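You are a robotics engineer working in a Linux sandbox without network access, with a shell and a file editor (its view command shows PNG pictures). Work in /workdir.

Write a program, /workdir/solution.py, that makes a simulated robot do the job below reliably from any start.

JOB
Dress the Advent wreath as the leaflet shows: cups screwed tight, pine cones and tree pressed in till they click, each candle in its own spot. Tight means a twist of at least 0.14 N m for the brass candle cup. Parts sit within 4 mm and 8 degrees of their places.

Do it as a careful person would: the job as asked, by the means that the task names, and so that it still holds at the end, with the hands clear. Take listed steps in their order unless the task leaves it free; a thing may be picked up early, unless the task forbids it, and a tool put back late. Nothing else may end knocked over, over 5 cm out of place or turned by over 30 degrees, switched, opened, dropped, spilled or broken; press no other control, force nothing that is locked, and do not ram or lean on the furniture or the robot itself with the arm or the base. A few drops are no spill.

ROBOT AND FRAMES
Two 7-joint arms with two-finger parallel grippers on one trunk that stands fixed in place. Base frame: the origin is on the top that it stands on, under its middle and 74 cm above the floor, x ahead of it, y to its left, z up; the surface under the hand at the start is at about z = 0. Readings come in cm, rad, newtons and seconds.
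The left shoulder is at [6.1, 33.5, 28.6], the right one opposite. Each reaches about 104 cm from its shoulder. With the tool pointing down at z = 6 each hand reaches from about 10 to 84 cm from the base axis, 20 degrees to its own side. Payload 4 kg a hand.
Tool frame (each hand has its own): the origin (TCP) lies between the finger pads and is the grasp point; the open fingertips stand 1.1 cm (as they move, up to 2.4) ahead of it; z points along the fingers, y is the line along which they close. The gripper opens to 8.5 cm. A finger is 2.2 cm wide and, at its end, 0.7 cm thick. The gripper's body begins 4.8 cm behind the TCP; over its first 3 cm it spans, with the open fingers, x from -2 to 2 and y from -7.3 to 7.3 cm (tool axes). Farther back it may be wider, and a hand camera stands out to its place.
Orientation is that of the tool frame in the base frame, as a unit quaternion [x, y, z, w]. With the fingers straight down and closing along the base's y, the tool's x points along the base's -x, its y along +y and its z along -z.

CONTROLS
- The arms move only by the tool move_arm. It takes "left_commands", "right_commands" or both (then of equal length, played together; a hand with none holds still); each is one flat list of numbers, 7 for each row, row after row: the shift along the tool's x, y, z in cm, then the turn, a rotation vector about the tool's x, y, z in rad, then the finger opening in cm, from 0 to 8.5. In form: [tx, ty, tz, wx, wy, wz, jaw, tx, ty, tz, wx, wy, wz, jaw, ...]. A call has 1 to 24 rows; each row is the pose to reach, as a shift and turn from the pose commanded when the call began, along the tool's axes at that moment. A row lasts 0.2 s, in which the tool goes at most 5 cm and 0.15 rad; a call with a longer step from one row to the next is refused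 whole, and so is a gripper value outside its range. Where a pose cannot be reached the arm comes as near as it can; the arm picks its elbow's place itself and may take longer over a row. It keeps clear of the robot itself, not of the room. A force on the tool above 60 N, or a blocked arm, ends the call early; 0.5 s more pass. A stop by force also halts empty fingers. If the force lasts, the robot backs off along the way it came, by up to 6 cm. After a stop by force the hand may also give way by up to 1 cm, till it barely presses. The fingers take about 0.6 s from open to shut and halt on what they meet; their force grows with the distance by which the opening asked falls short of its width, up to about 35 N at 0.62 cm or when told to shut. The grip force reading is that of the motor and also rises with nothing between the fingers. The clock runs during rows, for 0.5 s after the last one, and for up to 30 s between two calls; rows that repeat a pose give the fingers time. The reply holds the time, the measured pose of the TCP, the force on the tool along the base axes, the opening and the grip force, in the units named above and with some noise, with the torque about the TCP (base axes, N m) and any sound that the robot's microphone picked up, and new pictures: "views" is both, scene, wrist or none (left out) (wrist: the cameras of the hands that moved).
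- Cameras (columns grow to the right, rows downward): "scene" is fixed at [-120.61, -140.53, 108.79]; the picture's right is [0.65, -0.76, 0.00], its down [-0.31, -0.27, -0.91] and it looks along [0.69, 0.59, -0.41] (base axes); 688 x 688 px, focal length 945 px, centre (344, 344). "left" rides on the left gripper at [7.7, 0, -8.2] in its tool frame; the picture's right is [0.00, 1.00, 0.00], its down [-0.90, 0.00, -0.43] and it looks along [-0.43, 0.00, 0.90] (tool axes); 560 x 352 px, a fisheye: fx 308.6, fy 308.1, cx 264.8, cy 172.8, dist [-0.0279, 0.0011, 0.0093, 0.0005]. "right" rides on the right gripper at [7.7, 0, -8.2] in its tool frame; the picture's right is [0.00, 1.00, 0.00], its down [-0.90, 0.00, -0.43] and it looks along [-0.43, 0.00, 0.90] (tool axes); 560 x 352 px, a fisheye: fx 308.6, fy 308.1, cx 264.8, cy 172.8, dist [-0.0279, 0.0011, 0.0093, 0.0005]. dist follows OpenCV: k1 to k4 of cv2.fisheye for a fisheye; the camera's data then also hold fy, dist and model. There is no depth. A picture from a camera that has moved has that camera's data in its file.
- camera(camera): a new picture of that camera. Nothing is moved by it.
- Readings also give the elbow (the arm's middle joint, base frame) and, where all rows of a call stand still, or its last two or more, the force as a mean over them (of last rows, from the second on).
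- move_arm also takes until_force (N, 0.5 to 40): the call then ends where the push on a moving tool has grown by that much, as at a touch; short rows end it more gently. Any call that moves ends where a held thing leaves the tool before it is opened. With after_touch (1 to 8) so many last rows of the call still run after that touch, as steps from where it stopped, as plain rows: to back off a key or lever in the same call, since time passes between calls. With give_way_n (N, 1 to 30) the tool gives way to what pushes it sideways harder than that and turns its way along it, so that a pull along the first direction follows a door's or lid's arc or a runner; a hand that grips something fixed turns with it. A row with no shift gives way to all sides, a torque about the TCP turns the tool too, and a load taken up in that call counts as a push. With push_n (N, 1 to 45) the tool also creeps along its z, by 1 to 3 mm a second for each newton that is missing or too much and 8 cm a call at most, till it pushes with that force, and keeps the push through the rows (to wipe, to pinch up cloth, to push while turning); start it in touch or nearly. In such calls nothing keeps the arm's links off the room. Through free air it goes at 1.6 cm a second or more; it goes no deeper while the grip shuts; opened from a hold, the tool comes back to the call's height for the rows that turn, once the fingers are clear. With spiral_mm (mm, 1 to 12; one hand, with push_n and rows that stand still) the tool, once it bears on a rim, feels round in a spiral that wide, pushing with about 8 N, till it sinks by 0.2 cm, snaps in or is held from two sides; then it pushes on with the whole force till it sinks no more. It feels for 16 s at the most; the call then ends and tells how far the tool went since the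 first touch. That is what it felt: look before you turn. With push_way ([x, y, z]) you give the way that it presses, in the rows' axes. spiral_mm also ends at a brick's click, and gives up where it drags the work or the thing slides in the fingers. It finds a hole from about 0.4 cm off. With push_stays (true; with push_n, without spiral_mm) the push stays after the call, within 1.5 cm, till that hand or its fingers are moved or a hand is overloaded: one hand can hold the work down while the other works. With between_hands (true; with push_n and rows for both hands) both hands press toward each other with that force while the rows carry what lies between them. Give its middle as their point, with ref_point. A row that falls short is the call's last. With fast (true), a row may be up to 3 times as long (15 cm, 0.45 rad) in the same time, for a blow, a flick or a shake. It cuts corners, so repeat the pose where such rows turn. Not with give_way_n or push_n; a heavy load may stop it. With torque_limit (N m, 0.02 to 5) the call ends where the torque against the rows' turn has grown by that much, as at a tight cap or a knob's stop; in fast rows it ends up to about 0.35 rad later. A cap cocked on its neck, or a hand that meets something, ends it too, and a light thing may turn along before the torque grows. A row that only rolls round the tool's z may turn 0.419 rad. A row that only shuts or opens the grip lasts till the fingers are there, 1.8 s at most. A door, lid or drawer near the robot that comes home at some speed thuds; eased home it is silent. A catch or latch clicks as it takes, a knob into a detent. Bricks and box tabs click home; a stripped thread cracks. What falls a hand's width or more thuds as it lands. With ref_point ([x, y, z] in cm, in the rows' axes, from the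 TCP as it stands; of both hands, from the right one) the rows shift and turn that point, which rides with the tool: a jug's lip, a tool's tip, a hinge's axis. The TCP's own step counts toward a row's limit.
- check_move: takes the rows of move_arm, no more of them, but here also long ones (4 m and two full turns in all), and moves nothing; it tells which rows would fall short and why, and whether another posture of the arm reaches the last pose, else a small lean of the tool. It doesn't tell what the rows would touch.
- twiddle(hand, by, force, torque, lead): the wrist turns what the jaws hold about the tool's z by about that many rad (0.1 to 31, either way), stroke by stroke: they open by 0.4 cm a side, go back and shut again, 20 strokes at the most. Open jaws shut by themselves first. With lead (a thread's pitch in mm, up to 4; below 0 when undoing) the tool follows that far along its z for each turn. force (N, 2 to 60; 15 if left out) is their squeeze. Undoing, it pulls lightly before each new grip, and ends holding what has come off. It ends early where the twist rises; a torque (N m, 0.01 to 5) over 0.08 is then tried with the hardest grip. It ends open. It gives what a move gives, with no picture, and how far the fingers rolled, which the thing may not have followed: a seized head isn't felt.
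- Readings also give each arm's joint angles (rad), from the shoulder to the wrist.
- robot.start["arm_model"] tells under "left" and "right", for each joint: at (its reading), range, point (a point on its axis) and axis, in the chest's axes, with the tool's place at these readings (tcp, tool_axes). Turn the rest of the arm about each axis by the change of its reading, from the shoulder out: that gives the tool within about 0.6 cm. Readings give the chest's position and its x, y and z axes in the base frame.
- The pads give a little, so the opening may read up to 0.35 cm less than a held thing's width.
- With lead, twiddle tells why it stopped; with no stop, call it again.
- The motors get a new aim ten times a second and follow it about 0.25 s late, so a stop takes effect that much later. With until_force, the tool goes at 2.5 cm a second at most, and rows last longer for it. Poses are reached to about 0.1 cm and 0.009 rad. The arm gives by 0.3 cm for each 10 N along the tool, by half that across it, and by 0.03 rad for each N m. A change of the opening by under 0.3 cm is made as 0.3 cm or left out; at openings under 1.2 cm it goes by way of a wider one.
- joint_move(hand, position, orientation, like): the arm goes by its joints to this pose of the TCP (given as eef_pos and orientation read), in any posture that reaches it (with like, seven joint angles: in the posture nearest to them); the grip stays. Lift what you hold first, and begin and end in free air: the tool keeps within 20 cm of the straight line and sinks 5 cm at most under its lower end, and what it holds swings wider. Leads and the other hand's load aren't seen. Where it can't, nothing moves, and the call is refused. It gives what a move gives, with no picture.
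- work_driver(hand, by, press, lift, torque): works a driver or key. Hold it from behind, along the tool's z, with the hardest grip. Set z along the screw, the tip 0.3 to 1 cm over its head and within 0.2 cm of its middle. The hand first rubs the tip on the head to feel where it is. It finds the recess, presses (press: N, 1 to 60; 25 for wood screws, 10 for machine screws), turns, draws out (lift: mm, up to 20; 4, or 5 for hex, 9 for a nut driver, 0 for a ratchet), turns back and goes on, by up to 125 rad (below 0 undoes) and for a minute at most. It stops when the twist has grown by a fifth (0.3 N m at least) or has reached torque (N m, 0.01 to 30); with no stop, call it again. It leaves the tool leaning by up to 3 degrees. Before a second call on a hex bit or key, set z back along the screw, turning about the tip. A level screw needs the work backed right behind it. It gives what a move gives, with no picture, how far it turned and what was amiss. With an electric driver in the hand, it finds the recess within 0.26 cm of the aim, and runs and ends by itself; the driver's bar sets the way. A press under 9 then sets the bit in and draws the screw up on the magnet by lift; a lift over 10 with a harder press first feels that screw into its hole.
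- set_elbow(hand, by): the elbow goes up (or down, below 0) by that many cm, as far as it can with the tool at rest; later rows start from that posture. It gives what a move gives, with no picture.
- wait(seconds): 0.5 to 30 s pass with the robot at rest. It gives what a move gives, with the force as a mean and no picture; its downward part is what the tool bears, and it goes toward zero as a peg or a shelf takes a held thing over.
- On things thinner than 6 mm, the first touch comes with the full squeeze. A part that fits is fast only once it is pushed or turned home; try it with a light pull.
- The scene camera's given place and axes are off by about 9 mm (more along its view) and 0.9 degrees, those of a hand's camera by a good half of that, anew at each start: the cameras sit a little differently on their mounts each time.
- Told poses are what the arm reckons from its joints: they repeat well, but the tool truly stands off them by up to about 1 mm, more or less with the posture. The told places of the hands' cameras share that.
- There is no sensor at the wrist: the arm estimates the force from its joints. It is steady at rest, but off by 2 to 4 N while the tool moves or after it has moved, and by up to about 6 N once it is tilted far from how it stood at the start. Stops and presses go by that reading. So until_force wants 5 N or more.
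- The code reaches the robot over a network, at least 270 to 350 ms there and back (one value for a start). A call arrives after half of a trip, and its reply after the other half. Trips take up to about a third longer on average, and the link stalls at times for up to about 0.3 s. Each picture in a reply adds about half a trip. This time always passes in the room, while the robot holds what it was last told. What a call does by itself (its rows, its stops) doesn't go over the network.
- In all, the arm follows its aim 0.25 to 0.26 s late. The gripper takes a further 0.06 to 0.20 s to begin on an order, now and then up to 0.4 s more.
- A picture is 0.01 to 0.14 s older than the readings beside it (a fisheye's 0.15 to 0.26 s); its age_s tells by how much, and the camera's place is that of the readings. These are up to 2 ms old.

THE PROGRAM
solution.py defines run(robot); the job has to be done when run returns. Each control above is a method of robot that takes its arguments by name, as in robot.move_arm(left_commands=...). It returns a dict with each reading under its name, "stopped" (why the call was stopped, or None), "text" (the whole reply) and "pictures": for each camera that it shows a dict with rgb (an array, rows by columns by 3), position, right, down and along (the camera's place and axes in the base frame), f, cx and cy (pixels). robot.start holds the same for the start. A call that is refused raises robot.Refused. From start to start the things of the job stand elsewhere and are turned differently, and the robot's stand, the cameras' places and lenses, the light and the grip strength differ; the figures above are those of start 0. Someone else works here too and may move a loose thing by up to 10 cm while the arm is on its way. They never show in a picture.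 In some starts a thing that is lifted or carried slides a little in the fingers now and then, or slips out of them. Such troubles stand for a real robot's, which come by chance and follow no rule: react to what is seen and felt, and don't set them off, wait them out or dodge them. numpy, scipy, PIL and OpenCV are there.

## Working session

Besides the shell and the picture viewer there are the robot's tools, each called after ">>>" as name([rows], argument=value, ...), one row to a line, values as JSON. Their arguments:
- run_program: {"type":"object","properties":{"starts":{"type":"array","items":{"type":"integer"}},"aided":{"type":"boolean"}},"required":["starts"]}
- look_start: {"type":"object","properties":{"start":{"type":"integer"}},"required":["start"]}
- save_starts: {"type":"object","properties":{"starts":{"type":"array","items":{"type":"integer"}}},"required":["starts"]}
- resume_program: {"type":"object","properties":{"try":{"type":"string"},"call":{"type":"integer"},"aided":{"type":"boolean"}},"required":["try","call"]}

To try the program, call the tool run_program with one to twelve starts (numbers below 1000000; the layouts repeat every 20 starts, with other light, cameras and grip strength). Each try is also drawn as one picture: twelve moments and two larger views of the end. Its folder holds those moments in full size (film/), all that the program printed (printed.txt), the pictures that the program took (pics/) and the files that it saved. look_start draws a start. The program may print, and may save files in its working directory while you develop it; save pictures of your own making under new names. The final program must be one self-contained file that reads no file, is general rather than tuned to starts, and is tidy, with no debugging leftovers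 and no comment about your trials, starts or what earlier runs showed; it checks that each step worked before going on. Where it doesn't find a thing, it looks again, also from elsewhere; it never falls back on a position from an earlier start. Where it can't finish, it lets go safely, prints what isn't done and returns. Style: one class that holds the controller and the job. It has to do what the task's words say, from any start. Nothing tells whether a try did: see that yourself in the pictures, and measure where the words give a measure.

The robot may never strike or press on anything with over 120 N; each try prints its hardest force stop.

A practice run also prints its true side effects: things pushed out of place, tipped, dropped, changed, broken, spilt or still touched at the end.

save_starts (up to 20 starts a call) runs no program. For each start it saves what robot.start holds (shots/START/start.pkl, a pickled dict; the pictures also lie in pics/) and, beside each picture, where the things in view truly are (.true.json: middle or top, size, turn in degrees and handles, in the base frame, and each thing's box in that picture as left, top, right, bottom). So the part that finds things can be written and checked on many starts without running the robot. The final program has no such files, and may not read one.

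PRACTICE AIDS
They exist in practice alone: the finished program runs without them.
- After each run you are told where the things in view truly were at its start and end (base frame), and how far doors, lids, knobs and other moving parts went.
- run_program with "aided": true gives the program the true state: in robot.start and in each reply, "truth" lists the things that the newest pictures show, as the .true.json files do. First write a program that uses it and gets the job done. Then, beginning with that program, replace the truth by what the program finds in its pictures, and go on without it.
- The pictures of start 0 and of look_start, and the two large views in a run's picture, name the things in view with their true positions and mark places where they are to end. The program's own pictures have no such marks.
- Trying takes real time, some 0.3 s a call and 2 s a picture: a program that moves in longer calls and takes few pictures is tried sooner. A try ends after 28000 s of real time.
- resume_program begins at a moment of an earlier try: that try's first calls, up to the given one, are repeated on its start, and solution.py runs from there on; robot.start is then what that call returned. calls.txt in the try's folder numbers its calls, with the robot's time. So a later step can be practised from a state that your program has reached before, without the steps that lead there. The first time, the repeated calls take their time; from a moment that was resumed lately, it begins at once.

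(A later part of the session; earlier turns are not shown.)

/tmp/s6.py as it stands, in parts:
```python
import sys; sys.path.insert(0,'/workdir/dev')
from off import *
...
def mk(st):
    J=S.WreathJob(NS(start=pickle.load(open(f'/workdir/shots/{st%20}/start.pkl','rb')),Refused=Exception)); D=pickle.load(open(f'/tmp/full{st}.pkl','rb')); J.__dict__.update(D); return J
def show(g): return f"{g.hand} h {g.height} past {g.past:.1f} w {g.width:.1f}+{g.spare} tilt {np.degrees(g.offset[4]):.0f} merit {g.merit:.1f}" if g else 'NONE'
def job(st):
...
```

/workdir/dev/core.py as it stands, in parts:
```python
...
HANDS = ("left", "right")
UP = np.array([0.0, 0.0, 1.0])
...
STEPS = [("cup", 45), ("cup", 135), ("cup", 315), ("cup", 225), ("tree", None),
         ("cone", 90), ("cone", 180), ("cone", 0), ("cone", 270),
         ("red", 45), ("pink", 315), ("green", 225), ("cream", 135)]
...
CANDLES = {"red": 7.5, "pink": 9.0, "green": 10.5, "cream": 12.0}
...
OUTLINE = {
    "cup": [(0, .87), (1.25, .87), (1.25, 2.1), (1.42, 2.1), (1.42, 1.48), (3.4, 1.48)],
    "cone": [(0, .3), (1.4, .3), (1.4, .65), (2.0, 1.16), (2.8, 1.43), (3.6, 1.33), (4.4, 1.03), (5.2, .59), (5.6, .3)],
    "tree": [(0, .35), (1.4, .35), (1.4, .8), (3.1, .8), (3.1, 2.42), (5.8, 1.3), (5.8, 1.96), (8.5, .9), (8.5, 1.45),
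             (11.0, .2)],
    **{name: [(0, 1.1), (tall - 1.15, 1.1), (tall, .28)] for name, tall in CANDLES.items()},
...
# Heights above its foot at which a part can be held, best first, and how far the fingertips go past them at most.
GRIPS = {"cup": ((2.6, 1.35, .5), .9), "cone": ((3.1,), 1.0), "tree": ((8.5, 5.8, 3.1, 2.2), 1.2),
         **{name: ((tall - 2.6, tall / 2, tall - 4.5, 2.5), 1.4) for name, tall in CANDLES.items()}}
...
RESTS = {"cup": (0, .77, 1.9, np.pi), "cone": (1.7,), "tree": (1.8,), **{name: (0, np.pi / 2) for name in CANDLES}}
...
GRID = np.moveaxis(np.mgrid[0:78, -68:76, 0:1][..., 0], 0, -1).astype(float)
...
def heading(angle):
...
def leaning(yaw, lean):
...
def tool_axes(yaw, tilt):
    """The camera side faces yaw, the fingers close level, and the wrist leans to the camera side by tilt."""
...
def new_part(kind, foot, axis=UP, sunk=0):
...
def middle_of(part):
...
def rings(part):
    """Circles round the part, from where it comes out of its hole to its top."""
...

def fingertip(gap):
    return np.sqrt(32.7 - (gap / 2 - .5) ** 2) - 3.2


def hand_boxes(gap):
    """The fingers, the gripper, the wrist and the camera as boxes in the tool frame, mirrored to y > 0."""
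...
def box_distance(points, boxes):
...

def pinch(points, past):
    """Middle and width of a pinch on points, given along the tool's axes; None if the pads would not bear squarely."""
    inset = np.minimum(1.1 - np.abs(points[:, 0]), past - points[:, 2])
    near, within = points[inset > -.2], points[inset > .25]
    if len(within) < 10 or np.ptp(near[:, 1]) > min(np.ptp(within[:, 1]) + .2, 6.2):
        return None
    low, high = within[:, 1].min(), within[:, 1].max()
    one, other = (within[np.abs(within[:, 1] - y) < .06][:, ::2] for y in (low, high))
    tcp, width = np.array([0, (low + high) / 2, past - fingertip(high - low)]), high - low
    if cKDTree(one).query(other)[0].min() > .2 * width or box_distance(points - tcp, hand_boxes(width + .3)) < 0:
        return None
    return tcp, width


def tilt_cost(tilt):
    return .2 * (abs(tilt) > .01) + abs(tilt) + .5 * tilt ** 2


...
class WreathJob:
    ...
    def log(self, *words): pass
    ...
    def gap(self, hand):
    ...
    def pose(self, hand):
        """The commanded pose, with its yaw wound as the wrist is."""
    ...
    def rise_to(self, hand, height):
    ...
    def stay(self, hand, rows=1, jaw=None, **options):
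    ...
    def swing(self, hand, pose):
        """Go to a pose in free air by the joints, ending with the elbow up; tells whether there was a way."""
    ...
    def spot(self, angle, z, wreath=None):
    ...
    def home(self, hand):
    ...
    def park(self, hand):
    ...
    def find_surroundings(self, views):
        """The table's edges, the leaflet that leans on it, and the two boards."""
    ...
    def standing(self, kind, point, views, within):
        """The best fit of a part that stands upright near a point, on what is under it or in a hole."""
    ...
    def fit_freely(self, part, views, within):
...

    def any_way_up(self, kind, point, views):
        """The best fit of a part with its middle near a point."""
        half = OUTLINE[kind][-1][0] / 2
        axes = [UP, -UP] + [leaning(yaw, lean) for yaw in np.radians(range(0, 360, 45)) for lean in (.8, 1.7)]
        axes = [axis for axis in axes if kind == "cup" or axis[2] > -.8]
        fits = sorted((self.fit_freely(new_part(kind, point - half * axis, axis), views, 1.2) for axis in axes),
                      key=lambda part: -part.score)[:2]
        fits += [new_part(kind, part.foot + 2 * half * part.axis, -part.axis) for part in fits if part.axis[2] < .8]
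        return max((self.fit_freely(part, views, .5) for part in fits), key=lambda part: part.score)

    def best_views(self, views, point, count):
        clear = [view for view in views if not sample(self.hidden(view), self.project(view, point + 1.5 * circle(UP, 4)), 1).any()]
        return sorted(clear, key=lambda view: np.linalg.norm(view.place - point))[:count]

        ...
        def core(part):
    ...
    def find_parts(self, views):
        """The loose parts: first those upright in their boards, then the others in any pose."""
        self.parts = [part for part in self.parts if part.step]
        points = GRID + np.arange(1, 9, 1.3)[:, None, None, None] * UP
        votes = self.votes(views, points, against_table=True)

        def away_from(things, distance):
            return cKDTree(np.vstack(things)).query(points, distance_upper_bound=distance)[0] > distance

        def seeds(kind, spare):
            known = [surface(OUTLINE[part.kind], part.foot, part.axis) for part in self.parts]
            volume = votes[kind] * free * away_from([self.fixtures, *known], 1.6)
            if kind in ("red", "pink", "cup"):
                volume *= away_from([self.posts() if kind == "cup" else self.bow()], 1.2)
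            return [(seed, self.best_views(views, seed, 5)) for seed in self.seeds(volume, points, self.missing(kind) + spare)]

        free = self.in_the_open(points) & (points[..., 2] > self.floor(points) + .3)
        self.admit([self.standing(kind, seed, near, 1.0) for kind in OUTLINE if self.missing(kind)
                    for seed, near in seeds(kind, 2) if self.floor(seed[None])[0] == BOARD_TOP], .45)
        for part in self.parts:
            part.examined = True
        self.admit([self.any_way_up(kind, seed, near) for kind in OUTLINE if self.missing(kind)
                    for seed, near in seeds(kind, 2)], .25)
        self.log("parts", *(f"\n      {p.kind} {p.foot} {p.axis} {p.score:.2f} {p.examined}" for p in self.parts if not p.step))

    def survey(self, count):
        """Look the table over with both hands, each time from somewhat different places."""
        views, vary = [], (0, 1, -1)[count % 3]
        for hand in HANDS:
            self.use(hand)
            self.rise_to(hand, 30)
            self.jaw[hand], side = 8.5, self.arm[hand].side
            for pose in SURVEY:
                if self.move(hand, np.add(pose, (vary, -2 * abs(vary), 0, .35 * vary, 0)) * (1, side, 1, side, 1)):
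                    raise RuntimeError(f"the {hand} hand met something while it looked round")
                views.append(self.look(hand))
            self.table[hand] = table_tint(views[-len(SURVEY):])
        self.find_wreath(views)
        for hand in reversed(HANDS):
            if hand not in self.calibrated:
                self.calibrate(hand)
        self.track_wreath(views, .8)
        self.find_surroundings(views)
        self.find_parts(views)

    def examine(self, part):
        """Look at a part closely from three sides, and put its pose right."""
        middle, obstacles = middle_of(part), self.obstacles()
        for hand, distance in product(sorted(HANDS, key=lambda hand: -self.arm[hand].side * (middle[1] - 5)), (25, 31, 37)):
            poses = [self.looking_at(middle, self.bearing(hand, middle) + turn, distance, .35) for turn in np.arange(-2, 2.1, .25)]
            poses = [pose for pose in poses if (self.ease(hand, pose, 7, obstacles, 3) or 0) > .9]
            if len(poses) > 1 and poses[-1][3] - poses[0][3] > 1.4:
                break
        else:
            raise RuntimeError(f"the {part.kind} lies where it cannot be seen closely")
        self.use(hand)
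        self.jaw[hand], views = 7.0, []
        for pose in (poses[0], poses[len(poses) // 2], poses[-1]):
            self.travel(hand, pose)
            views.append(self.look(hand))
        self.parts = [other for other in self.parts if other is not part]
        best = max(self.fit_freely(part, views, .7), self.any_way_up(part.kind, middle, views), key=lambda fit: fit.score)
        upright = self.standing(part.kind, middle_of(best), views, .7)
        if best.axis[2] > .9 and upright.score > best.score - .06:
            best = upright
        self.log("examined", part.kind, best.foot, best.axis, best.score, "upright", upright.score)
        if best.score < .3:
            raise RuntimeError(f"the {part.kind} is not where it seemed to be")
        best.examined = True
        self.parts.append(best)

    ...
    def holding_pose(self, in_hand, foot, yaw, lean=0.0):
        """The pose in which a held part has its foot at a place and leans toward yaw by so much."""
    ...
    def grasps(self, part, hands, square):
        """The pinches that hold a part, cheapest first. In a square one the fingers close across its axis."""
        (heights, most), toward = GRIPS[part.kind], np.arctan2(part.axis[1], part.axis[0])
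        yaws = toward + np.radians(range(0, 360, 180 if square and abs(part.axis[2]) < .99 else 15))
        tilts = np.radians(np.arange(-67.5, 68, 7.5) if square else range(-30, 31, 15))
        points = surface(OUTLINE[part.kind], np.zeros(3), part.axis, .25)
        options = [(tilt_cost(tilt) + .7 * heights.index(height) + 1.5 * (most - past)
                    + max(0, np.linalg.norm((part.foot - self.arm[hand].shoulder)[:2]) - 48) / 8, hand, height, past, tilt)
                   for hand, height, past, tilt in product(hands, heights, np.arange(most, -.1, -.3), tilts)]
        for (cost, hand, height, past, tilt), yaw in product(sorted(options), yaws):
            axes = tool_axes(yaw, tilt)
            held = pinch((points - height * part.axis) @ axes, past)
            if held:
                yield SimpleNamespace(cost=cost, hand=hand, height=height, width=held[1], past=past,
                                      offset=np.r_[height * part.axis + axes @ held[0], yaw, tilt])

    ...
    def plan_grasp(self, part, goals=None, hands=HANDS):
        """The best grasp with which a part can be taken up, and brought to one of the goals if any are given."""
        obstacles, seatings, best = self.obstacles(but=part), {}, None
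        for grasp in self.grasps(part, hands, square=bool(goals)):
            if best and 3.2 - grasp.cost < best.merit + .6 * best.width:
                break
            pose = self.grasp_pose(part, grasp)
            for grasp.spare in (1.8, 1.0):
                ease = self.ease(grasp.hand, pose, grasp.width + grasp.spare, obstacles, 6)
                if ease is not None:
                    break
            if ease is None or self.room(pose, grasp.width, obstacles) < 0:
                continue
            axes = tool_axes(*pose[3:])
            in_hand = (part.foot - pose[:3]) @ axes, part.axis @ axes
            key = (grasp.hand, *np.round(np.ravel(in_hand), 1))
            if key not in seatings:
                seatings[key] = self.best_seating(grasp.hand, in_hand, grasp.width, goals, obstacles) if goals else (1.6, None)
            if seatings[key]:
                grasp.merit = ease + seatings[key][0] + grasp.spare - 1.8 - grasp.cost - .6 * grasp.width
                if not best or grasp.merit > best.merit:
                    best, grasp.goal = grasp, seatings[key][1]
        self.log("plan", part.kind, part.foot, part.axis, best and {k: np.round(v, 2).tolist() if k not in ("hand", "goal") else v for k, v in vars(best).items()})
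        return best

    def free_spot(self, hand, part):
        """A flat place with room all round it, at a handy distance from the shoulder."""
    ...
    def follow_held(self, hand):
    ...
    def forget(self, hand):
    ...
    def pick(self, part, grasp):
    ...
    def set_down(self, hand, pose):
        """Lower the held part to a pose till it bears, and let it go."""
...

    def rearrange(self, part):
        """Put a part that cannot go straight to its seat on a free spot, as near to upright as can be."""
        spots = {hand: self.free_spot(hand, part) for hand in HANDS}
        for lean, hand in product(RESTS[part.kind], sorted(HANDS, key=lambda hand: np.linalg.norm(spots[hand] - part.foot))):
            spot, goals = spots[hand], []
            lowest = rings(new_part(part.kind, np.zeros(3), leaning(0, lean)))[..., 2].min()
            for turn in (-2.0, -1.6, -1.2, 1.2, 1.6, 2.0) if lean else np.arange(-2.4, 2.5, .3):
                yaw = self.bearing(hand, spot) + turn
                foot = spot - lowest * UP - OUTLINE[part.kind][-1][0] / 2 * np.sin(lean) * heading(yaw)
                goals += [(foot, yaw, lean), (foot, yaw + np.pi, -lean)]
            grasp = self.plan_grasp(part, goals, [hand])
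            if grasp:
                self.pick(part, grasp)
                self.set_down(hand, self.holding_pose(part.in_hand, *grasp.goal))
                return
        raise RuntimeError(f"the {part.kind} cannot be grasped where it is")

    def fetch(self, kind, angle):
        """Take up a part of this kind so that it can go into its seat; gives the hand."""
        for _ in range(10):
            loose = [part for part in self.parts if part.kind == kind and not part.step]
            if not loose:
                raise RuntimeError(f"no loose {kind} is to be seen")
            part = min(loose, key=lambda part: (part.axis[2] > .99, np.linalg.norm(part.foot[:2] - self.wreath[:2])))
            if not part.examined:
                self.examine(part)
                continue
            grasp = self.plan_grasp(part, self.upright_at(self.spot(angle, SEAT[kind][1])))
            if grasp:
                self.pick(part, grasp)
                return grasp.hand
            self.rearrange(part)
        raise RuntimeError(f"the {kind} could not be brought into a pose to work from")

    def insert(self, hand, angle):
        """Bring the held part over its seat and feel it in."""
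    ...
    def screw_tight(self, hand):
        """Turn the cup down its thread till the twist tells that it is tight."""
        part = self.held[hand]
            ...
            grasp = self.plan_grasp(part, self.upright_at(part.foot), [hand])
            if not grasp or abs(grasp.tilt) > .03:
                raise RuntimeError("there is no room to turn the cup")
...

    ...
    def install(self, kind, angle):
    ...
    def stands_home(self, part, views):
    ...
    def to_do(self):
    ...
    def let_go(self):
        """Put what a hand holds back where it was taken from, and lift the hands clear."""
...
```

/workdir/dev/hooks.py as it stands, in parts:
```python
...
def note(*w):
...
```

```bash
cd /workdir && cat > dev/ed.py <<'E'
P='/workdir/dev/core.py'
s=open(P).read()
def rep(a,b):
    global s
    assert s.count(a)==1,(s.count(a),a)
    s=s.replace(a,b)
def block(a,b,new):
    global s
    assert s.count(a)==1,(s.count(a),a)
    i=s.index(a); j=s.index(b,i); s=s[:i]+new+s[j:]
def save(): open(P,'w').write(s); compile(s,P,'exec')
E
python3 - <<'E'
import sys; sys.path.insert(0,'/workdir/dev')
from ed import *
rep('''"cup": ((2.6, 1.35, .5), .9), "cone": ((3.1,), 1.0), "tree": ((8.5, 5.8, 3.1, 2.2), 1.2),''','''"cup": ((2.6, 1.35), .9), "cone": ((3.1,), 1.0), "tree": ((8.5, 5.8, 3.1), 1.2),''')
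block("def pinch(points, past):","def tilt_cost(",'''def pinch(points, past):
    """The TCP, the width and the risk of a pinch on points given along the tool's axes, or None if it would not hold."""
    inset = np.minimum(1.1 - np.abs(points[:, 0]), past - points[:, 2])
    within, y = inset > .25, points[:, 1]
    if within.sum() < 10 or np.ptp(y[inset > -.2]) > min(np.ptp(y[within]) + .2, 6.2):
        return None
    low, high = y[within].min(), y[within].max()
    one, other = within & (y < low + .04), within & (y > high - .04)
    tcp, width = np.array([0, (low + high) / 2, past - fingertip(high - low)]), high - low
    slant = cKDTree(points[one, ::2]).query(points[other, ::2])[0].min() / width
    if slant > .45 or box_distance(points - tcp, hand_boxes(width + .3)) < 0:
        return None
    return tcp, width, 4 * slant + 5 * max(0, .85 - min(inset[one].max(), inset[other].max())) + .6 * max(0, width - 3)


''')
rep('''.7 * heights.index(height) + 1.5 * (most - past)''','''.7 * heights.index(height) + most - past''')
rep('''width=held[1], past=past,''','''width=held[1], risk=held[2],''')
rep('''            if best and 3.2 - grasp.cost < best.merit + .6 * best.width:
                break
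''','''            if best and 3.2 - grasp.cost < best.merit:
                break
            if best and 3.2 - grasp.cost - grasp.risk < best.merit:
                continue
''')
rep("- 1.8 - grasp.cost - .6 * grasp.width","- 1.8 - grasp.cost - grasp.risk")
block("    def rearrange(self, part):","    def fetch(",'''    def rearrange(self, part):
        """Put a part that cannot go straight to its seat on a free spot, as near to upright as can be."""
        spots = {hand: self.free_spot(hand, part) for hand in HANDS}
        for lean, hand in product(RESTS[part.kind], sorted(HANDS, key=lambda hand: np.linalg.norm(spots[hand] - part.foot))):
            goals = []
            for turn in (-2.0, -1.6, -1.2, 1.2, 1.6, 2.0) if lean else np.arange(-2.4, 2.5, .3):
                yaw = self.bearing(hand, spots[hand]) + turn
                foot = resting_foot(part.kind, leaning(yaw, lean), spots[hand])
                goals += [(foot, yaw, lean), (foot, yaw + np.pi, -lean)]
            grasp = self.plan_grasp(part, goals, [hand])
            if grasp:
                self.pick(part, grasp)
                return self.set_down(hand, self.holding_pose(part.in_hand, *grasp.goal))
        grasp = self.plan_grasp(part)
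        if not grasp:
            raise RuntimeError(f"the {part.kind} cannot be grasped where it is")
        self.pick(part, grasp)
        hand, (own_foot, axis), tilt = grasp.hand, part.in_hand, grasp.offset[4]
        bearing = self.bearing(hand, spots[hand])
        yaw = min(bearing + np.arange(-1.6, 1.7, .2), key=lambda yaw: abs(heading(bearing) @ tool_axes(yaw, tilt) @ axis))
        axes = tool_axes(yaw, tilt)
        return self.set_down(hand, np.r_[resting_foot(part.kind, axes @ axis, spots[hand]) - axes @ own_foot, yaw, tilt])

''')
rep('''def fingertip(gap):''','''def resting_foot(kind, axis, spot):
    """Where a part's foot is when it rests with its middle over a spot."""
    part = new_part(kind, np.zeros(3), axis)
    return spot - np.r_[middle_of(part)[:2], rings(part)[..., 2].min()]


def fingertip(gap):''')
block("    def any_way_up(","    def best_views(",'''    def any_way_up(self, kind, point, views, guesses=()):
        """The best fit of a part with its middle near a point, taken as standing where that fits about as well."""
        half = OUTLINE[kind][-1][0] / 2
        axes = [UP, -UP] + [leaning(yaw, lean) for yaw in np.radians(range(0, 360, 45)) for lean in (.8, 1.7)]
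        axes = [axis for axis in axes if kind == "cup" or axis[2] > -.8]
        fits = sorted((self.fit_freely(new_part(kind, point - half * axis, axis), views, 1.2) for axis in axes),
                      key=lambda part: -part.score)[:2]
        fits += [new_part(kind, part.foot + 2 * half * part.axis, -part.axis) for part in fits if part.axis[2] < .8]
        best = max((self.fit_freely(part, views, .6) for part in (*fits, *guesses)), key=lambda part: part.score)
        upright = self.standing(kind, middle_of(best), views, .7)
        self.log("  any_way_up", kind, best.foot, best.axis, best.score, "upright", upright.score)
        return upright if upright.score + .06 * (abs(best.axis[2]) > .9) > best.score else best

''')
block("        best = max(self.fit_freely(part, views, .7)","        if best.score < .3:",'''        best = self.any_way_up(part.kind, middle, views, [part])
        self.log("examined", part.kind, best.foot, best.axis, best.score)
''')
rep('''        self.find_surroundings(views)
        self.find_parts(views)
''','''        self.find_surroundings(views)
        self.parts = [part for part in self.parts if part.step]
        self.parts = [part for part in self.parts
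                      if part.kind not in CANDLES or self.stands_home(part, self.best_views(views, middle_of(part), 5))]
        self.find_parts(views)
''')
rep('''        self.parts = [part for part in self.parts if part.step]
        points = GRID + np.arange''','''        points = GRID + np.arange''')
save()
E
OMP_NUM_THREADS=1 python3 /tmp/s6.py 2>&1 | tail -3; sed -i 's/past {g.past:.1f}/risk {g.risk:.1f}/' /tmp/s6.py;  OMP_NUM_THREADS=1 python3 /tmp/s6.py
```

```text
    raise self._value
AttributeError: 'types.SimpleNamespace' object has no attribute 'past'
100 cone [ 49.91 -13.96   1.53] lean 103 | direct right h 3.1 risk 0.8 w 2.9+1.8 tilt -53 merit -4.7 t=1,0
100 cup [28.53  4.42  4.02] lean 158 | any left h 1.35 risk 0.4 w 3.3+1.8 tilt 0 merit 1.2 t=3,2
102 cup [31.66 -4.1   1.82] lean 45 | any left h 1.35 risk 1.1 w 4.1+1.8 tilt 0 merit 1.0 t=1,2
102 cone [44.15 -1.7   1.56] lean 103 | any right h 3.1 risk 0.1 w 2.9+1.0 tilt 0 merit 0.2 t=1,1
102 tree [43.12  7.11  5.25] lean 81 | direct left h 8.5 risk 0.1 w 2.9+1.8 tilt 45 merit -0.8 t=10,0
104 cone [27.3   7.67  3.84] lean 102 | direct left h 3.1 risk 0.7 w 2.9+1.8 tilt 38 merit -4.2 t=4,0
104 cup [24.92 -3.89  1.99] lean 104 | direct left h 2.6 risk 0.1 w 3.0+1.8 tilt -68 merit -2.5 t=3,0
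104 tree [50.33 43.24  3.67] lean 48 | direct left h 5.8 risk 0.6 w 3.9+1.8 tilt 0 merit -2.8 t=7,0
106 tree [39.64 31.37  3.85] lean 101 | direct left h 8.5 risk 0.0 w 2.9+1.8 tilt 30 merit -1.5 t=8,0
106 cone [37.75  3.38  3.87] lean 102 | direct right h 3.1 risk 1.0 w 2.9+1.8 tilt -53 merit -3.7 t=2,0
108 red [33.78 11.92  3.56] lean 90 | direct left h 4.9 risk 0.3 w 2.2+1.8 tilt -60 merit -2.9 t=8,0
108 tree [43.77 34.62  3.85] lean 101 | direct left h 8.5 risk 0.1 w 2.9+1.8 tilt 30 merit -1.4 t=3,0
108 cone [ 51.71 -13.39   1.56] lean 102 | direct right h 3.1 risk 0.8 w 2.9+1.8 tilt -45 merit -4.1 t=2,0
111 green [30.36 13.45  4.66] lean 76 | direct left h 7.9 risk 0.1 w 2.2+1.8 tilt -7 merit -1.3 t=7,0
111 tree [47.89 18.37  2.06] lean 101 | any left h 5.8 risk 0.6 w 3.9+1.0 tilt 0 merit -0.2 t=5,1
111 cup [27.33 -6.92  1.95] lean 29 | direct left h 2.6 risk 0.0 w 3.0+1.8 tilt 30 merit -0.0 t=10,0
112 tree [38.62 18.7   4.72] lean 93 | direct left h 5.8 risk 2.4 w 3.9+1.8 tilt 30 merit -6.3 t=7,0
112 cone [36.53  5.    3.84] lean 59 | direct right h 3.1 risk 0.1 w 2.9+1.8 tilt 30 merit 0.1 t=6,0
114 red [41.54 23.21  1.14] lean 90 | direct left h 3.75 risk 0.7 w 2.2+1.8 tilt -22 merit -3.7 t=5,0
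114 tree [24.14 11.1   4.41] lean 101 | direct right h 5.8 risk 0.6 w 3.9+1.8 tilt 30 merit -2.7 t=11,0
114 cone [32.15 -2.91  1.75] lean 121 | any left h 3.1 risk 4.8 w 4.9+1.8 tilt 0 merit -3.0 t=1,1
115 pink [32.5  20.23  3.99] lean 43 | direct left h 6.4 risk 0.2 w 2.2+1.8 tilt 45 merit 0.0 t=18,0
115 cone [ 13.6  -22.79   1.5 ] lean 102 | direct right h 3.1 risk 0.8 w 2.9+1.0 tilt 45 merit -3.8 t=1,0
115 cup [33.74 -1.26  4.23] lean 108 | direct left h 2.6 risk 1.5 w 3.0+1.0 tilt -53 merit -5.8 t=2,0
115 tree [35.63  5.45  4.46] lean 101 | direct left h 8.5 risk 0.1 w 2.9+1.8 tilt 30 merit -2.4 t=11,0
117 cup [22.86 -5.6   4.35] lean 106 | any right h 2.6 risk 1.4 w 4.0+1.8 tilt 15 merit -0.2 t=1,3
117 tree [46.2  25.51  3.91] lean 47 | direct left h 8.5 risk 0.4 w 2.9+1.8 tilt 0 merit -2.4 t=6,0
117 cone [ 30.92 -20.39   1.54] lean 103 | any right h 3.1 risk 3.8 w 5.5+1.8 tilt 15 merit -1.3 t=1,1
118 cup [ 33.07 -12.18   1.95] lean 179 | any right h 2.6 risk 0.8 w 4.2+1.8 tilt 0 merit 2.3 t=24,0
118 tree [41.33 21.89  2.98] lean 120 | any left h 8.5 risk 0.1 w 2.9+1.0 tilt 0 merit 1.0 t=5,1
119 cup [32.52 -8.45  1.87] lean 45 | direct right h 2.6 risk 0.1 w 3.0+1.8 tilt -15 merit 0.5 t=8,0
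119 tree [29.51 14.3   5.23] lean 79 | direct right h 8.5 risk 0.0 w 2.9+1.8 tilt -30 merit -1.4 t=8,0
```

```bash
cd /workdir && python3 - <<'E'
import sys; sys.path.insert(0,'/workdir/dev')
from ed import *
rep("if not grasp or abs(grasp.tilt) > .03:","if not grasp or abs(grasp.offset[4]) > .03:")
rep("            if held:\n                yield","            if held and (held[2] < 2 or not square):\n                yield")
save()
E
cat > dev/drops.py <<'E'


class Drops(Dev):
    KINDS = ('cup', 'tree', 'cone', 'candle')
    def run(self):
        self.rng = np.random.default_rng(int(self.robot.start['pictures']['scene']['rgb'].sum()) % 100000)
        groups = dict(cup=STEPS[:4], tree=STEPS[4:5], cone=STEPS[5:9], candle=STEPS[9:])
        self.marked = [groups[k][self.rng.integers(len(groups[k]))] for k in self.KINDS]
        self.step = None; skipped = []; fails = {}
        try:
            for hand in HANDS:
                self.rise_to(hand, 33); self.swing(hand, self.home(hand))
            for count in range(16):
                try:
                    self.survey(count)
                    for self.step in self.to_do():
                        if self.step[1] in [a for k, a in skipped if k == 'cup'] and self.step[0] in CANDLES or self.step in skipped: continue
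                        self.log('STEP', self.step); self.install(*self.step)
                    break
                except (RuntimeError, self.robot.Refused) as trouble:
                    self.log('TROUBLE', trouble); print(self.robot.n, self.step, trouble)
                    fails[self.step] = fails.get(self.step, 0) + 1
                    if fails[self.step] > 3: skipped.append(self.step)
                    self.let_go()
            for hand in HANDS: self.park(hand)
            print('left', self.to_do())
        except Exception:
            note(traceback.format_exc())
        finally:
            pickle.dump(dict(views=self.views, mount=self.mount), open('log.pkl', 'wb'))
    def travel(self, hand, pose):
        import sys
        if self.held[hand] and self.step in self.marked and sys._getframe(1).f_code.co_name == 'insert':
            self.marked.remove(self.step); start = self.pose(hand); f = self.rng.uniform(.15, 1)
            mid = np.r_[start[:2] + f * (pose[:2] - start[:2]), pose[2], start[3:]]
            super().travel(hand, mid)
            self.log('DROP', self.step, f, self.follow_held(hand))
            self.stay(hand, jaw=self.gap(hand) + 1); self.forget(hand); self.stay(hand, 8)
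            raise RuntimeError('dropped on purpose')
        super().travel(hand, pose)


def run(robot):
    Drops(robot).run()
E
./mk hooks && sed -n '/def click_in/,/def push_down/p' dev/core.py
```

```text
    def click_in(self, hand):
        """Push the part home in the grip, and if it does not click, with shut fingers on its top."""
        part = self.held[hand]
        if "snap" not in self.heard:
            self.press(hand, 17, 6)
        self.release(hand)
        if "snap" in self.heard:
            return
        top = np.r_[part.foot[:2], SEAT[part.kind][1] + OUTLINE[part.kind][-1][0]]
        seating = self.best_seating(hand, (fingertip(0) * UP, -UP), 0, self.upright_at(top), self.obstacles(but=part))
        if seating:
            pose = self.holding_pose((fingertip(0) * UP, -UP), *seating[1])
            self.travel(hand, above(pose, 3))
            self.stay(hand, jaw=0)
            self.move(hand, above(pose, -.5), step=.2, until_force=6)
            for force in (20, 30, 44):
                if "snap" in self.heard or self.press(hand, force, 6):
                    break
            self.shift(hand, 4 * UP, step=2.0)
        if "snap" not in self.heard:
            raise RuntimeError(f"the {part.kind} did not click")

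    def push_down(self, hand):
```

>>> run_program(starts=[24,37,34], aided=true)

```text
start 24: the program ran to its end; ended at 1144 s after 413 calls; force stops 0; side effects: none; picture: runs/013_start24/film.png
truly, at the start (base frame, cm): fir wreath middle [34.8, 7.5, 2.6], turned -91.0 degrees; cream advent candle middle [23.5, 30.9, 6.2], turned -87.0 degrees; green advent candle middle [23.0, 38.4, 5.5], turned -87.0 degrees; pink advent candle middle [31.5, 31.4, 4.7], turned -87.0 degrees; red advent candle middle [31.0, 38.9, 4.0], turned -87.0 degrees; brass candle cup middle [20.6, -19.7, 3.5], turned -77.0 degrees; brass candle cup middle [22.2, -27.0, 3.5], turned -77.0 degrees; brass candle cup middle [28.3, -17.9, 3.5], turned -77.0 degrees; brass candle cup middle [30.0, -25.2, 3.5], turned -77.0 degrees; pine cone middle [36.6, -16.0, 3.2], turned -77.0 degrees; pine cone middle [38.3, -23.3, 3.2], turned -77.0 degrees; pine cone middle [40.0, -30.6, 3.2], turned -77.0 degrees; pine cone middle [31.7, -32.5, 3.2], turned -77.0 degrees; white wooden tree middle [50.6, 43.2, 3.8], turned -171.0 degrees; second wreath parts board middle [31.7, -25.9, 1.3], turned -77.0 degrees; wreath leaflet middle [61.2, 32.0, 13.3], turned -90.0 degrees
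truly, at the end (base frame, cm): fir wreath middle [35.1, 7.1, 2.6], turned -94.0 degrees; cream advent candle middle [40.3, 1.6, 11.0], turned -121.0 degrees; green advent candle middle [41.0, 11.8, 10.3], turned -176.0 degrees; pink advent candle middle [30.8, 12.5, 9.5], turned -117.0 degrees; red advent candle middle [30.2, 2.3, 8.8], turned -173.0 degrees; brass candle cup middle [40.3, 1.6, 5.3], turned -33.0 degrees; brass candle cup middle [41.0, 11.8, 5.3], turned -45.0 degrees; brass candle cup middle [30.1, 2.3, 5.3], turned -79.0 degrees; brass candle cup middle [30.8, 12.5, 5.3], turned -30.0 degrees; pine cone middle [35.1, -0.1, 3.8], turned -137.0 degrees; pine cone middle [42.7, 6.6, 3.8], turned -122.0 degrees; pine cone middle [28.4, 7.5, 3.8], turned -59.0 degrees; pine cone middle [36.0, 14.2, 3.8], turned -74.0 degrees; white wooden tree middle [35.6, 7.0, 6.5], turned -34.0 degrees; first wreath parts board middle [32.4, 40.0, 0.9], turned -87.0 degrees; second wreath parts board middle [31.7, -25.9, 1.3], turned -77.0 degrees
The wreath is dressed.
END 413

start 37: the program ran to its end; ended at 1214 s after 437 calls; force stops 0; side effects: none; picture: runs/013_start37/film.png
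truly, at the start (base frame, cm): fir wreath middle [30.0, -3.5, 2.6], turned -90.0 degrees; cream advent candle middle [18.5, 19.2, 6.2], turned -90.0 degrees; green advent candle middle [18.6, 26.7, 5.5], turned -90.0 degrees; pink advent candle middle [26.5, 19.1, 4.7], turned -90.0 degrees; red advent candle middle [26.6, 26.6, 4.0], turned -90.0 degrees; brass candle cup middle [18.6, -28.9, 3.5], turned -82.0 degrees; brass candle cup middle [19.7, -36.3, 3.5], turned -82.0 degrees; brass candle cup middle [26.5, -27.8, 3.5], turned -82.0 degrees; brass candle cup middle [27.6, -35.2, 3.5], turned -82.0 degrees; pine cone middle [35.0, -26.6, 3.2], turned -82.0 degrees; pine cone middle [36.0, -34.0, 3.2], turned -82.0 degrees; pine cone middle [37.0, -41.4, 3.2], turned -82.0 degrees; pine cone middle [28.6, -42.6, 3.2], turned -82.0 degrees; white wooden tree middle [46.3, 25.5, 3.9], turned 98.0 degrees; second wreath parts board middle [29.2, -36.0, 1.3], turned -82.0 degrees; wreath leaflet middle [56.5, 22.5, 13.3], turned -90.0 degrees
truly, at the end (base frame, cm): fir wreath middle [30.1, -3.5, 2.6], turned -90.0 degrees; cream advent candle middle [35.7, -8.6, 11.0], turned -143.0 degrees; green advent candle middle [35.6, 1.6, 10.3], turned -149.0 degrees; pink advent candle middle [25.4, 1.6, 9.5], turned -136.0 degrees; red advent candle middle [25.5, -8.6, 8.8], turned -118.0 degrees; brass candle cup middle [35.6, -8.6, 5.3], turned -80.0 degrees; brass candle cup middle [35.7, 1.6, 5.3], turned -22.0 degrees; brass candle cup middle [25.5, -8.6, 5.3], turned -52.0 degrees; brass candle cup middle [25.5, 1.6, 5.3], turned -6.0 degrees; pine cone middle [30.6, -10.7, 3.8], turned -137.0 degrees; pine cone middle [37.8, -3.5, 3.8], turned -5.0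 degrees; pine cone middle [23.4, -3.5, 3.8], turned 0.0 degrees; pine cone middle [30.6, 3.7, 3.8], turned 40.0 degrees; white wooden tree middle [30.6, -3.5, 6.5], turned -108.0 degrees; second wreath parts board middle [29.2, -36.0, 1.3], turned -82.0 degrees; first wreath parts board middle [28.1, 27.6, 0.9], turned -90.0 degrees
The wreath is dressed.
END 437

start 34: the program ran to its end; ended at 1102 s after 406 calls; force stops 0; side effects: none; picture: runs/013_start34/film.png
truly, at the start (base frame, cm): fir wreath middle [27.2, 11.2, 2.6], turned -90.0 degrees; cream advent candle middle [18.6, 32.8, 6.2], turned -88.0 degrees; green advent candle middle [18.3, 40.3, 5.5], turned -88.0 degrees; pink advent candle middle [26.6, 33.1, 4.7], turned -88.0 degrees; red advent candle middle [43.6, 32.1, 3.8], turned -69.0 degrees; brass candle cup middle [19.1, -15.0, 3.5], turned -82.0 degrees; brass candle cup middle [20.1, -22.4, 3.5], turned -82.0 degrees; brass candle cup middle [27.0, -13.9, 3.5], turned -82.0 degrees; brass candle cup middle [28.1, -21.3, 3.5], turned -82.0 degrees; pine cone middle [35.4, -12.6, 3.2], turned -82.0 degrees; pine cone middle [36.5, -20.1, 3.2], turned -82.0 degrees; pine cone middle [37.5, -27.5, 3.2], turned -82.0 degrees; pine cone middle [29.1, -28.7, 3.2], turned -82.0 degrees; white wooden tree middle [34.9, 37.4, 5.9], turned -88.0 degrees; wreath leaflet middle [56.5, 37.5, 13.3], turned -90.0 degrees; second wreath parts board middle [29.7, -22.1, 1.3], turned -82.0 degrees
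truly, at the end (base frame, cm): fir wreath middle [27.2, 11.2, 2.6], turned -90.0 degrees; cream advent candle middle [32.8, 6.1, 11.0], turned -122.0 degrees; green advent candle middle [32.8, 16.3, 10.3], turned -178.0 degrees; pink advent candle middle [22.6, 16.3, 9.5], turned -118.0 degrees; red advent candle middle [22.7, 6.1, 8.8], turned -69.0 degrees; brass candle cup middle [32.8, 6.1, 5.3], turned -37.0 degrees; brass candle cup middle [32.8, 16.3, 5.3], turned -20.0 degrees; brass candle cup middle [22.6, 6.1, 5.3], turned -80.0 degrees; brass candle cup middle [22.6, 16.3, 5.3], turned -49.0 degrees; pine cone middle [27.7, 4.0, 3.8], turned -124.0 degrees; pine cone middle [34.9, 11.2, 3.8], turned -124.0 degrees; pine cone middle [27.7, 18.4, 3.8], turned -20.0 degrees; pine cone middle [20.5, 11.2, 3.8], turned -57.0 degrees; white wooden tree middle [27.7, 11.2, 6.5], turned -133.0 degrees; first wreath parts board middle [27.8, 41.6, 0.9], turned -88.0 degrees; second wreath parts board middle [29.7, -22.0, 1.3], turned -82.0 degrees
The wreath is dressed.
END 406
```

```bash
cd /workdir; for s in 24 37; do echo == $s; sed -n "/STEP ('tree'/,/STEP ('cone', 180/p" runs/013_start$s/log.txt | cut -c1-330; done
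```

```text
== 24
[171 681] STEP ('tree', None)
[171 681] travel right [ 29.   -33.    30.     0.    -0.35] height 30.0 score 1.8
[172 686] travel left [50.15 41.56 18.33 -1.77 -0.1 ] height 30.0 score 1.8
[175 692] travel left [52.13 43.59 18.33  0.23 -0.1 ] height 18.33 score 1.8
[177 697] travel left [49.47 44.54 18.33  2.23 -0.1 ] height 18.33 score 1.8
[179 702]   any_way_up tree [46.46 42.64  0.16] [0.75 0.09 0.66] 0.52 upright 0.16
[179 702] examined tree [46.46 42.64  0.16] [0.75 0.09 0.66] 0.52
[179 702] plan tree [46.46 42.64  0.16] [0.75 0.09 0.66] {'cost': 1.04, 'hand': 'left', 'height': 5.8, 'width': 3.92, 'risk': 0.62, 'offset': [4.48, 0.56, 4.94, 3.27, -0.13], 'spare': 1.8, 'merit': -2.99, 'goal': (array([35.6 ,  6.99,  1.  ]), np.float64(5.497787143782138), 0)}
[180 709] swing left [49.47 44.54 26.    0.26  0.  ]
[181 717] travel left [50.94 43.2  11.09  3.27 -0.13] height 26.0 score 1.8
[185 726] locate tree 0.44 [0.03 0.01]
[187 730] locate tree 0.41 [-0.02 -0.01]
[192 736] gripped 3.76 at [50.95 43.2   5.09  3.27 -0.13]
[193 738] travel left [36.1   6.49 15.05  5.5   0.72] height 17.05 score 1.8
[197 748]    view 49 insert:1124 true-in-hand err [-0.04 -0.08 -0.04] tilt 1 vs 0 gap 3.76 
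[197 748] held tree 0.27 [-0.02  0.    0.04] [-0.65 -0.   -0.76]
[197 748] wreath 3 score 0.61 twist [-0.01  0.12  0.01] holes [ 0.03 -0.05 -0.  ] [35.63  7.05  3.09]
[199 751]    view 50 insert:1132 true-in-hand err [-0.05 -0.03 -0.05] tilt 1 vs 0 gap 3.76 
[199 751] held tree 0.25 [-0.04  0.06 -0.04] [-0.66 -0.01 -0.75]
[202 757] touch [35.64  6.99  1.15] [35.63  7.05  2.4 ] [-4.2, -3.5, 1.4] 
   HEARD 203 snap
[203 759] press 17 {} [36.1   6.48  7.68] [-7.4, -1.5, 17.2] snap
[206 763] wreath 2 score 0.58 twist [-0.08 -0.01  0.  ] holes [ 0.06 -0.02  0.  ] [35.61  7.02  3.09]
[206 763] STEP ('cone', 90)
[206 763] plan cone [ 36.75 -16.08   0.4 ] [0. 0. 1.] {'cost': 0.0, 'hand': 'right', 'height': 3.1, 'width': 2.86, 'risk': 0.0, 'offset': [-0.0, 0.0, 4.54, 1.57, 0.0], 'spare': 1.8, 'merit': 1.81, 'goal': (array([35.22, -0.17,  1.  ]), np.float64(0.7853981633974483), 0)}
[206 763] travel left [29.   33.   30.    0.   -0.35] height 30.0 score 1.3
[208 770] swing left [29.   33.   30.    0.   -0.35]
[209 774] swing right [ 29. -33.  30.   0.   0.]
[210 778] travel right [ 36.75 -16.08  10.94   1.57   0.  ] height 29.96 score 1.8
[213 784] locate cone 0.46 [-0.04  0.03]
[215 788] locate cone 0.46 [-0.03 -0.01]
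[220 794] gripped 3.12 at [ 36.68 -16.05   4.94   1.57   0.  ]
[221 795] travel right [35.27 -0.14 12.97  0.52 -0.  ] height 12.97 score 1.8
[223 799]    view 54 insert:1124 true-in-hand err [-0.03 -0.03 -0.  ] tilt 1 vs 0 gap 3.12 
[223 799] held cone 0.38 [-0.06 -0.02  0.09] [ 0.01  0.02 -1.  ]
[223 799] wreath 3 score 0.59 twist [ 0.06 -0.07 -0.01] holes [ 0.   -0.03 -0.  ] [35.67  6.93  3.07]
[225 801]    view 55 insert:1132 true-in-hand err [-0.09 -0.04 -0.02] tilt 1 vs 0 gap 3.12 
[225 801] held cone 0.37 [ 0.03 -0.03  0.06] [-0.02  0.01 -1.  ]
[230 810] touch [35.19 -0.22  1.13] [35.19 -0.26  2.4 ] [0.5, 1.0, 1.7] 
   HEARD 231 snap
[231 812] press 17 {} [35.18 -0.17  5.54] [-2.3, -2.9, 18.3] snap
[234 815] wreath 2 score 0.58 twist [ 0.    0.09 -0.  ] holes [-0.   -0.03 -0.  ] [35.67  6.98  3.07]
[234 815] STEP ('cone', 180)
== 37
[189 713] STEP ('tree', None)
[190 715] swing right [35.68  1.55 26.    0.86  0.  ]
[191 722] travel right [ 29.   -33.    30.     0.    -0.35] height 30.0 score 1.8
[192 725] swing left [29. 33. 30.  0.  0.]
[193 728] travel left [45.15 24.13 18.56 -2.18 -0.1 ] height 30.06 score 1.8
[196 734] travel left [47.77 25.2  18.56 -0.18 -0.1 ] height 18.56 score 1.8
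[198 739] travel left [45.71 27.14 18.56  1.82 -0.1 ] height 18.56 score 1.8
[200 743]   any_way_up tree [42.13 25.54  0.19] [ 0.73 -0.    0.68] 0.56 upright 0.14
[200 743] examined tree [42.13 25.54  0.19] [ 0.73 -0.    0.68] 0.56
[200 743] plan tree [42.13 25.54  0.19] [ 0.73 -0.    0.68] {'cost': 0.7, 'hand': 'left', 'height': 5.8, 'width': 3.92, 'risk': 0.66, 'offset': [4.26, -0.03, 5.06, 3.13, 0.0], 'spare': 1.8, 'merit': -2.61, 'goal': (array([30.56, -3.59,  1.  ]), np.float64(5.759586531581287), 0)}
[201 752] swing left [45.71 27.14 26.   -0.15  0.  ]
[202 758] travel left [46.39 25.51 11.25  3.13  0.  ] height 26.04 score 1.8
[206 766] locate tree 0.45 [-0.02  0.02]
[208 770] locate tree 0.41 [-0.05 -0.01]
[211 775] gripped 3.76 at [46.31 25.52  5.25  3.13  0.  ]
[212 777] travel left [31.25 -3.99 14.96  5.76  0.82] height 14.96 score 1.21
[215 784]    view 55 insert:1124 true-in-hand err [-0.1  -0.02  0.13] tilt 4 vs 1 gap 3.72 
[215 784] held tree 0.24 [-0.08 -0.04  0.13] [-0.71  0.01 -0.7 ]
[215 784] wreath 3 score 0.58 twist [0.02 0.1  0.01] holes [ 0.02 -0.05 -0.  ] [30.6  -3.54  3.14]
[217 787]    view 56 insert:1132 true-in-hand err [-0.09 -0.01  0.1 ] tilt 4 vs 1 gap 3.72 
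[217 787] held tree 0.24 [-0.01 -0.01  0.11] [-0.72  0.   -0.7 ]
[222 794] touch [30.57 -3.55  2.37] [30.6  -3.54  2.4 ] [0.0, -1.7, 0.3] 
   STOP 223 move_arm stopped in row 2 (left hand): it sank and bears again, or is held from two sides; the commanded pose is now the measured one
[223 805] press 10 {'spiral_mm': 4} [31.79 -4.17  8.11] [-1.1, -2.7, -0.8] 
[224 807] press 17 {} [31.8  -4.16  8.1 ] [-2.9, 1.1, 16.9] 
[226 810] travel left [31.09 -3.85 17.5   5.24  0.  ] height 17.5 score 1.8
   HEARD 230 snap
[230 822] press 20 {} [31.19 -3.98 14.41] [-3.4, 4.1, 21.5] snap
[232 823] wreath 4 score 0.53 twist [-0.03 -0.02 -0.  ] holes [-0. -0. -0.] [30.57 -3.56  3.14]
[232 823] STEP ('cone', 90)
[232 823] plan cone [ 34.97 -26.59   0.4 ] [0. 0. 1.] {'cost': 0.0, 'hand': 'right', 'height': 3.1, 'width': 2.86, 'risk': 0.0, 'offset': [-0.0, 0.0, 4.54, 1.57, 0.0], 'spare': 1.8, 'merit': 1.76, 'goal': (array([ 30.58, -10.76,   1.  ]), np.float64(0.5235987755982988), 0)}
[232 823] travel left [29.   33.   30.    0.   -0.35] height 30.0 score 1.8
[233 830] swing right [ 29. -33.  30.   0.   0.]
[234 832] travel right [ 34.97 -26.59  10.94   1.57   0.  ] height 29.94 score 1.8
[237 838] locate cone 0.47 [-0.    0.03]
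[239 842] locate cone 0.45 [ 0.03 -0.02]
[244 848] gripped 3.15 at [ 35.   -26.58   4.94   1.57   0.  ]
[245 850] travel right [ 30.52 -10.79  12.91   0.52  -0.  ] height 12.91 score 1.8
[247 853]    view 60 insert:1124 true-in-hand err [-0.03  0.01 -0.08] tilt 1 vs 0 gap 3.08 
[247 853] held cone 0.4 [-0.08 -0.04 -0.01] [ 0.01  0.02 -1.  ]
[247 853] wreath 3 score 0.59 twist [ 0.03  0.02 -0.01] holes [ 0.01 -0.01  0.  ] [30.61 -3.55  3.14]
[249 855]    view 61 insert:1132 true-in-hand err [-0.05 -0.03 -0.06] tilt 1 vs 0 gap 3.08 
[249 855] held cone 0.41 [-0.02 -0.05  0.01] [-0.    0.02 -1.  ]
[252 862] touch [ 30.61 -10.71   1.08] [ 30.58 -10.75   2.4 ] [0.0, -0.8, 0.3] 
   HEARD 253 snap
[253 864] press 17 {} [ 30.51 -10.72   5.4 ] [-3.4, -3.5, 17.1] snap
[256 867] wreath 2 score 0.59 twist [-0.01  0.04 -0.  ] holes [ 0.01 -0.04 -0.  ] [30.6  -3.55  3.14]
[256 867] STEP ('cone', 180)
```

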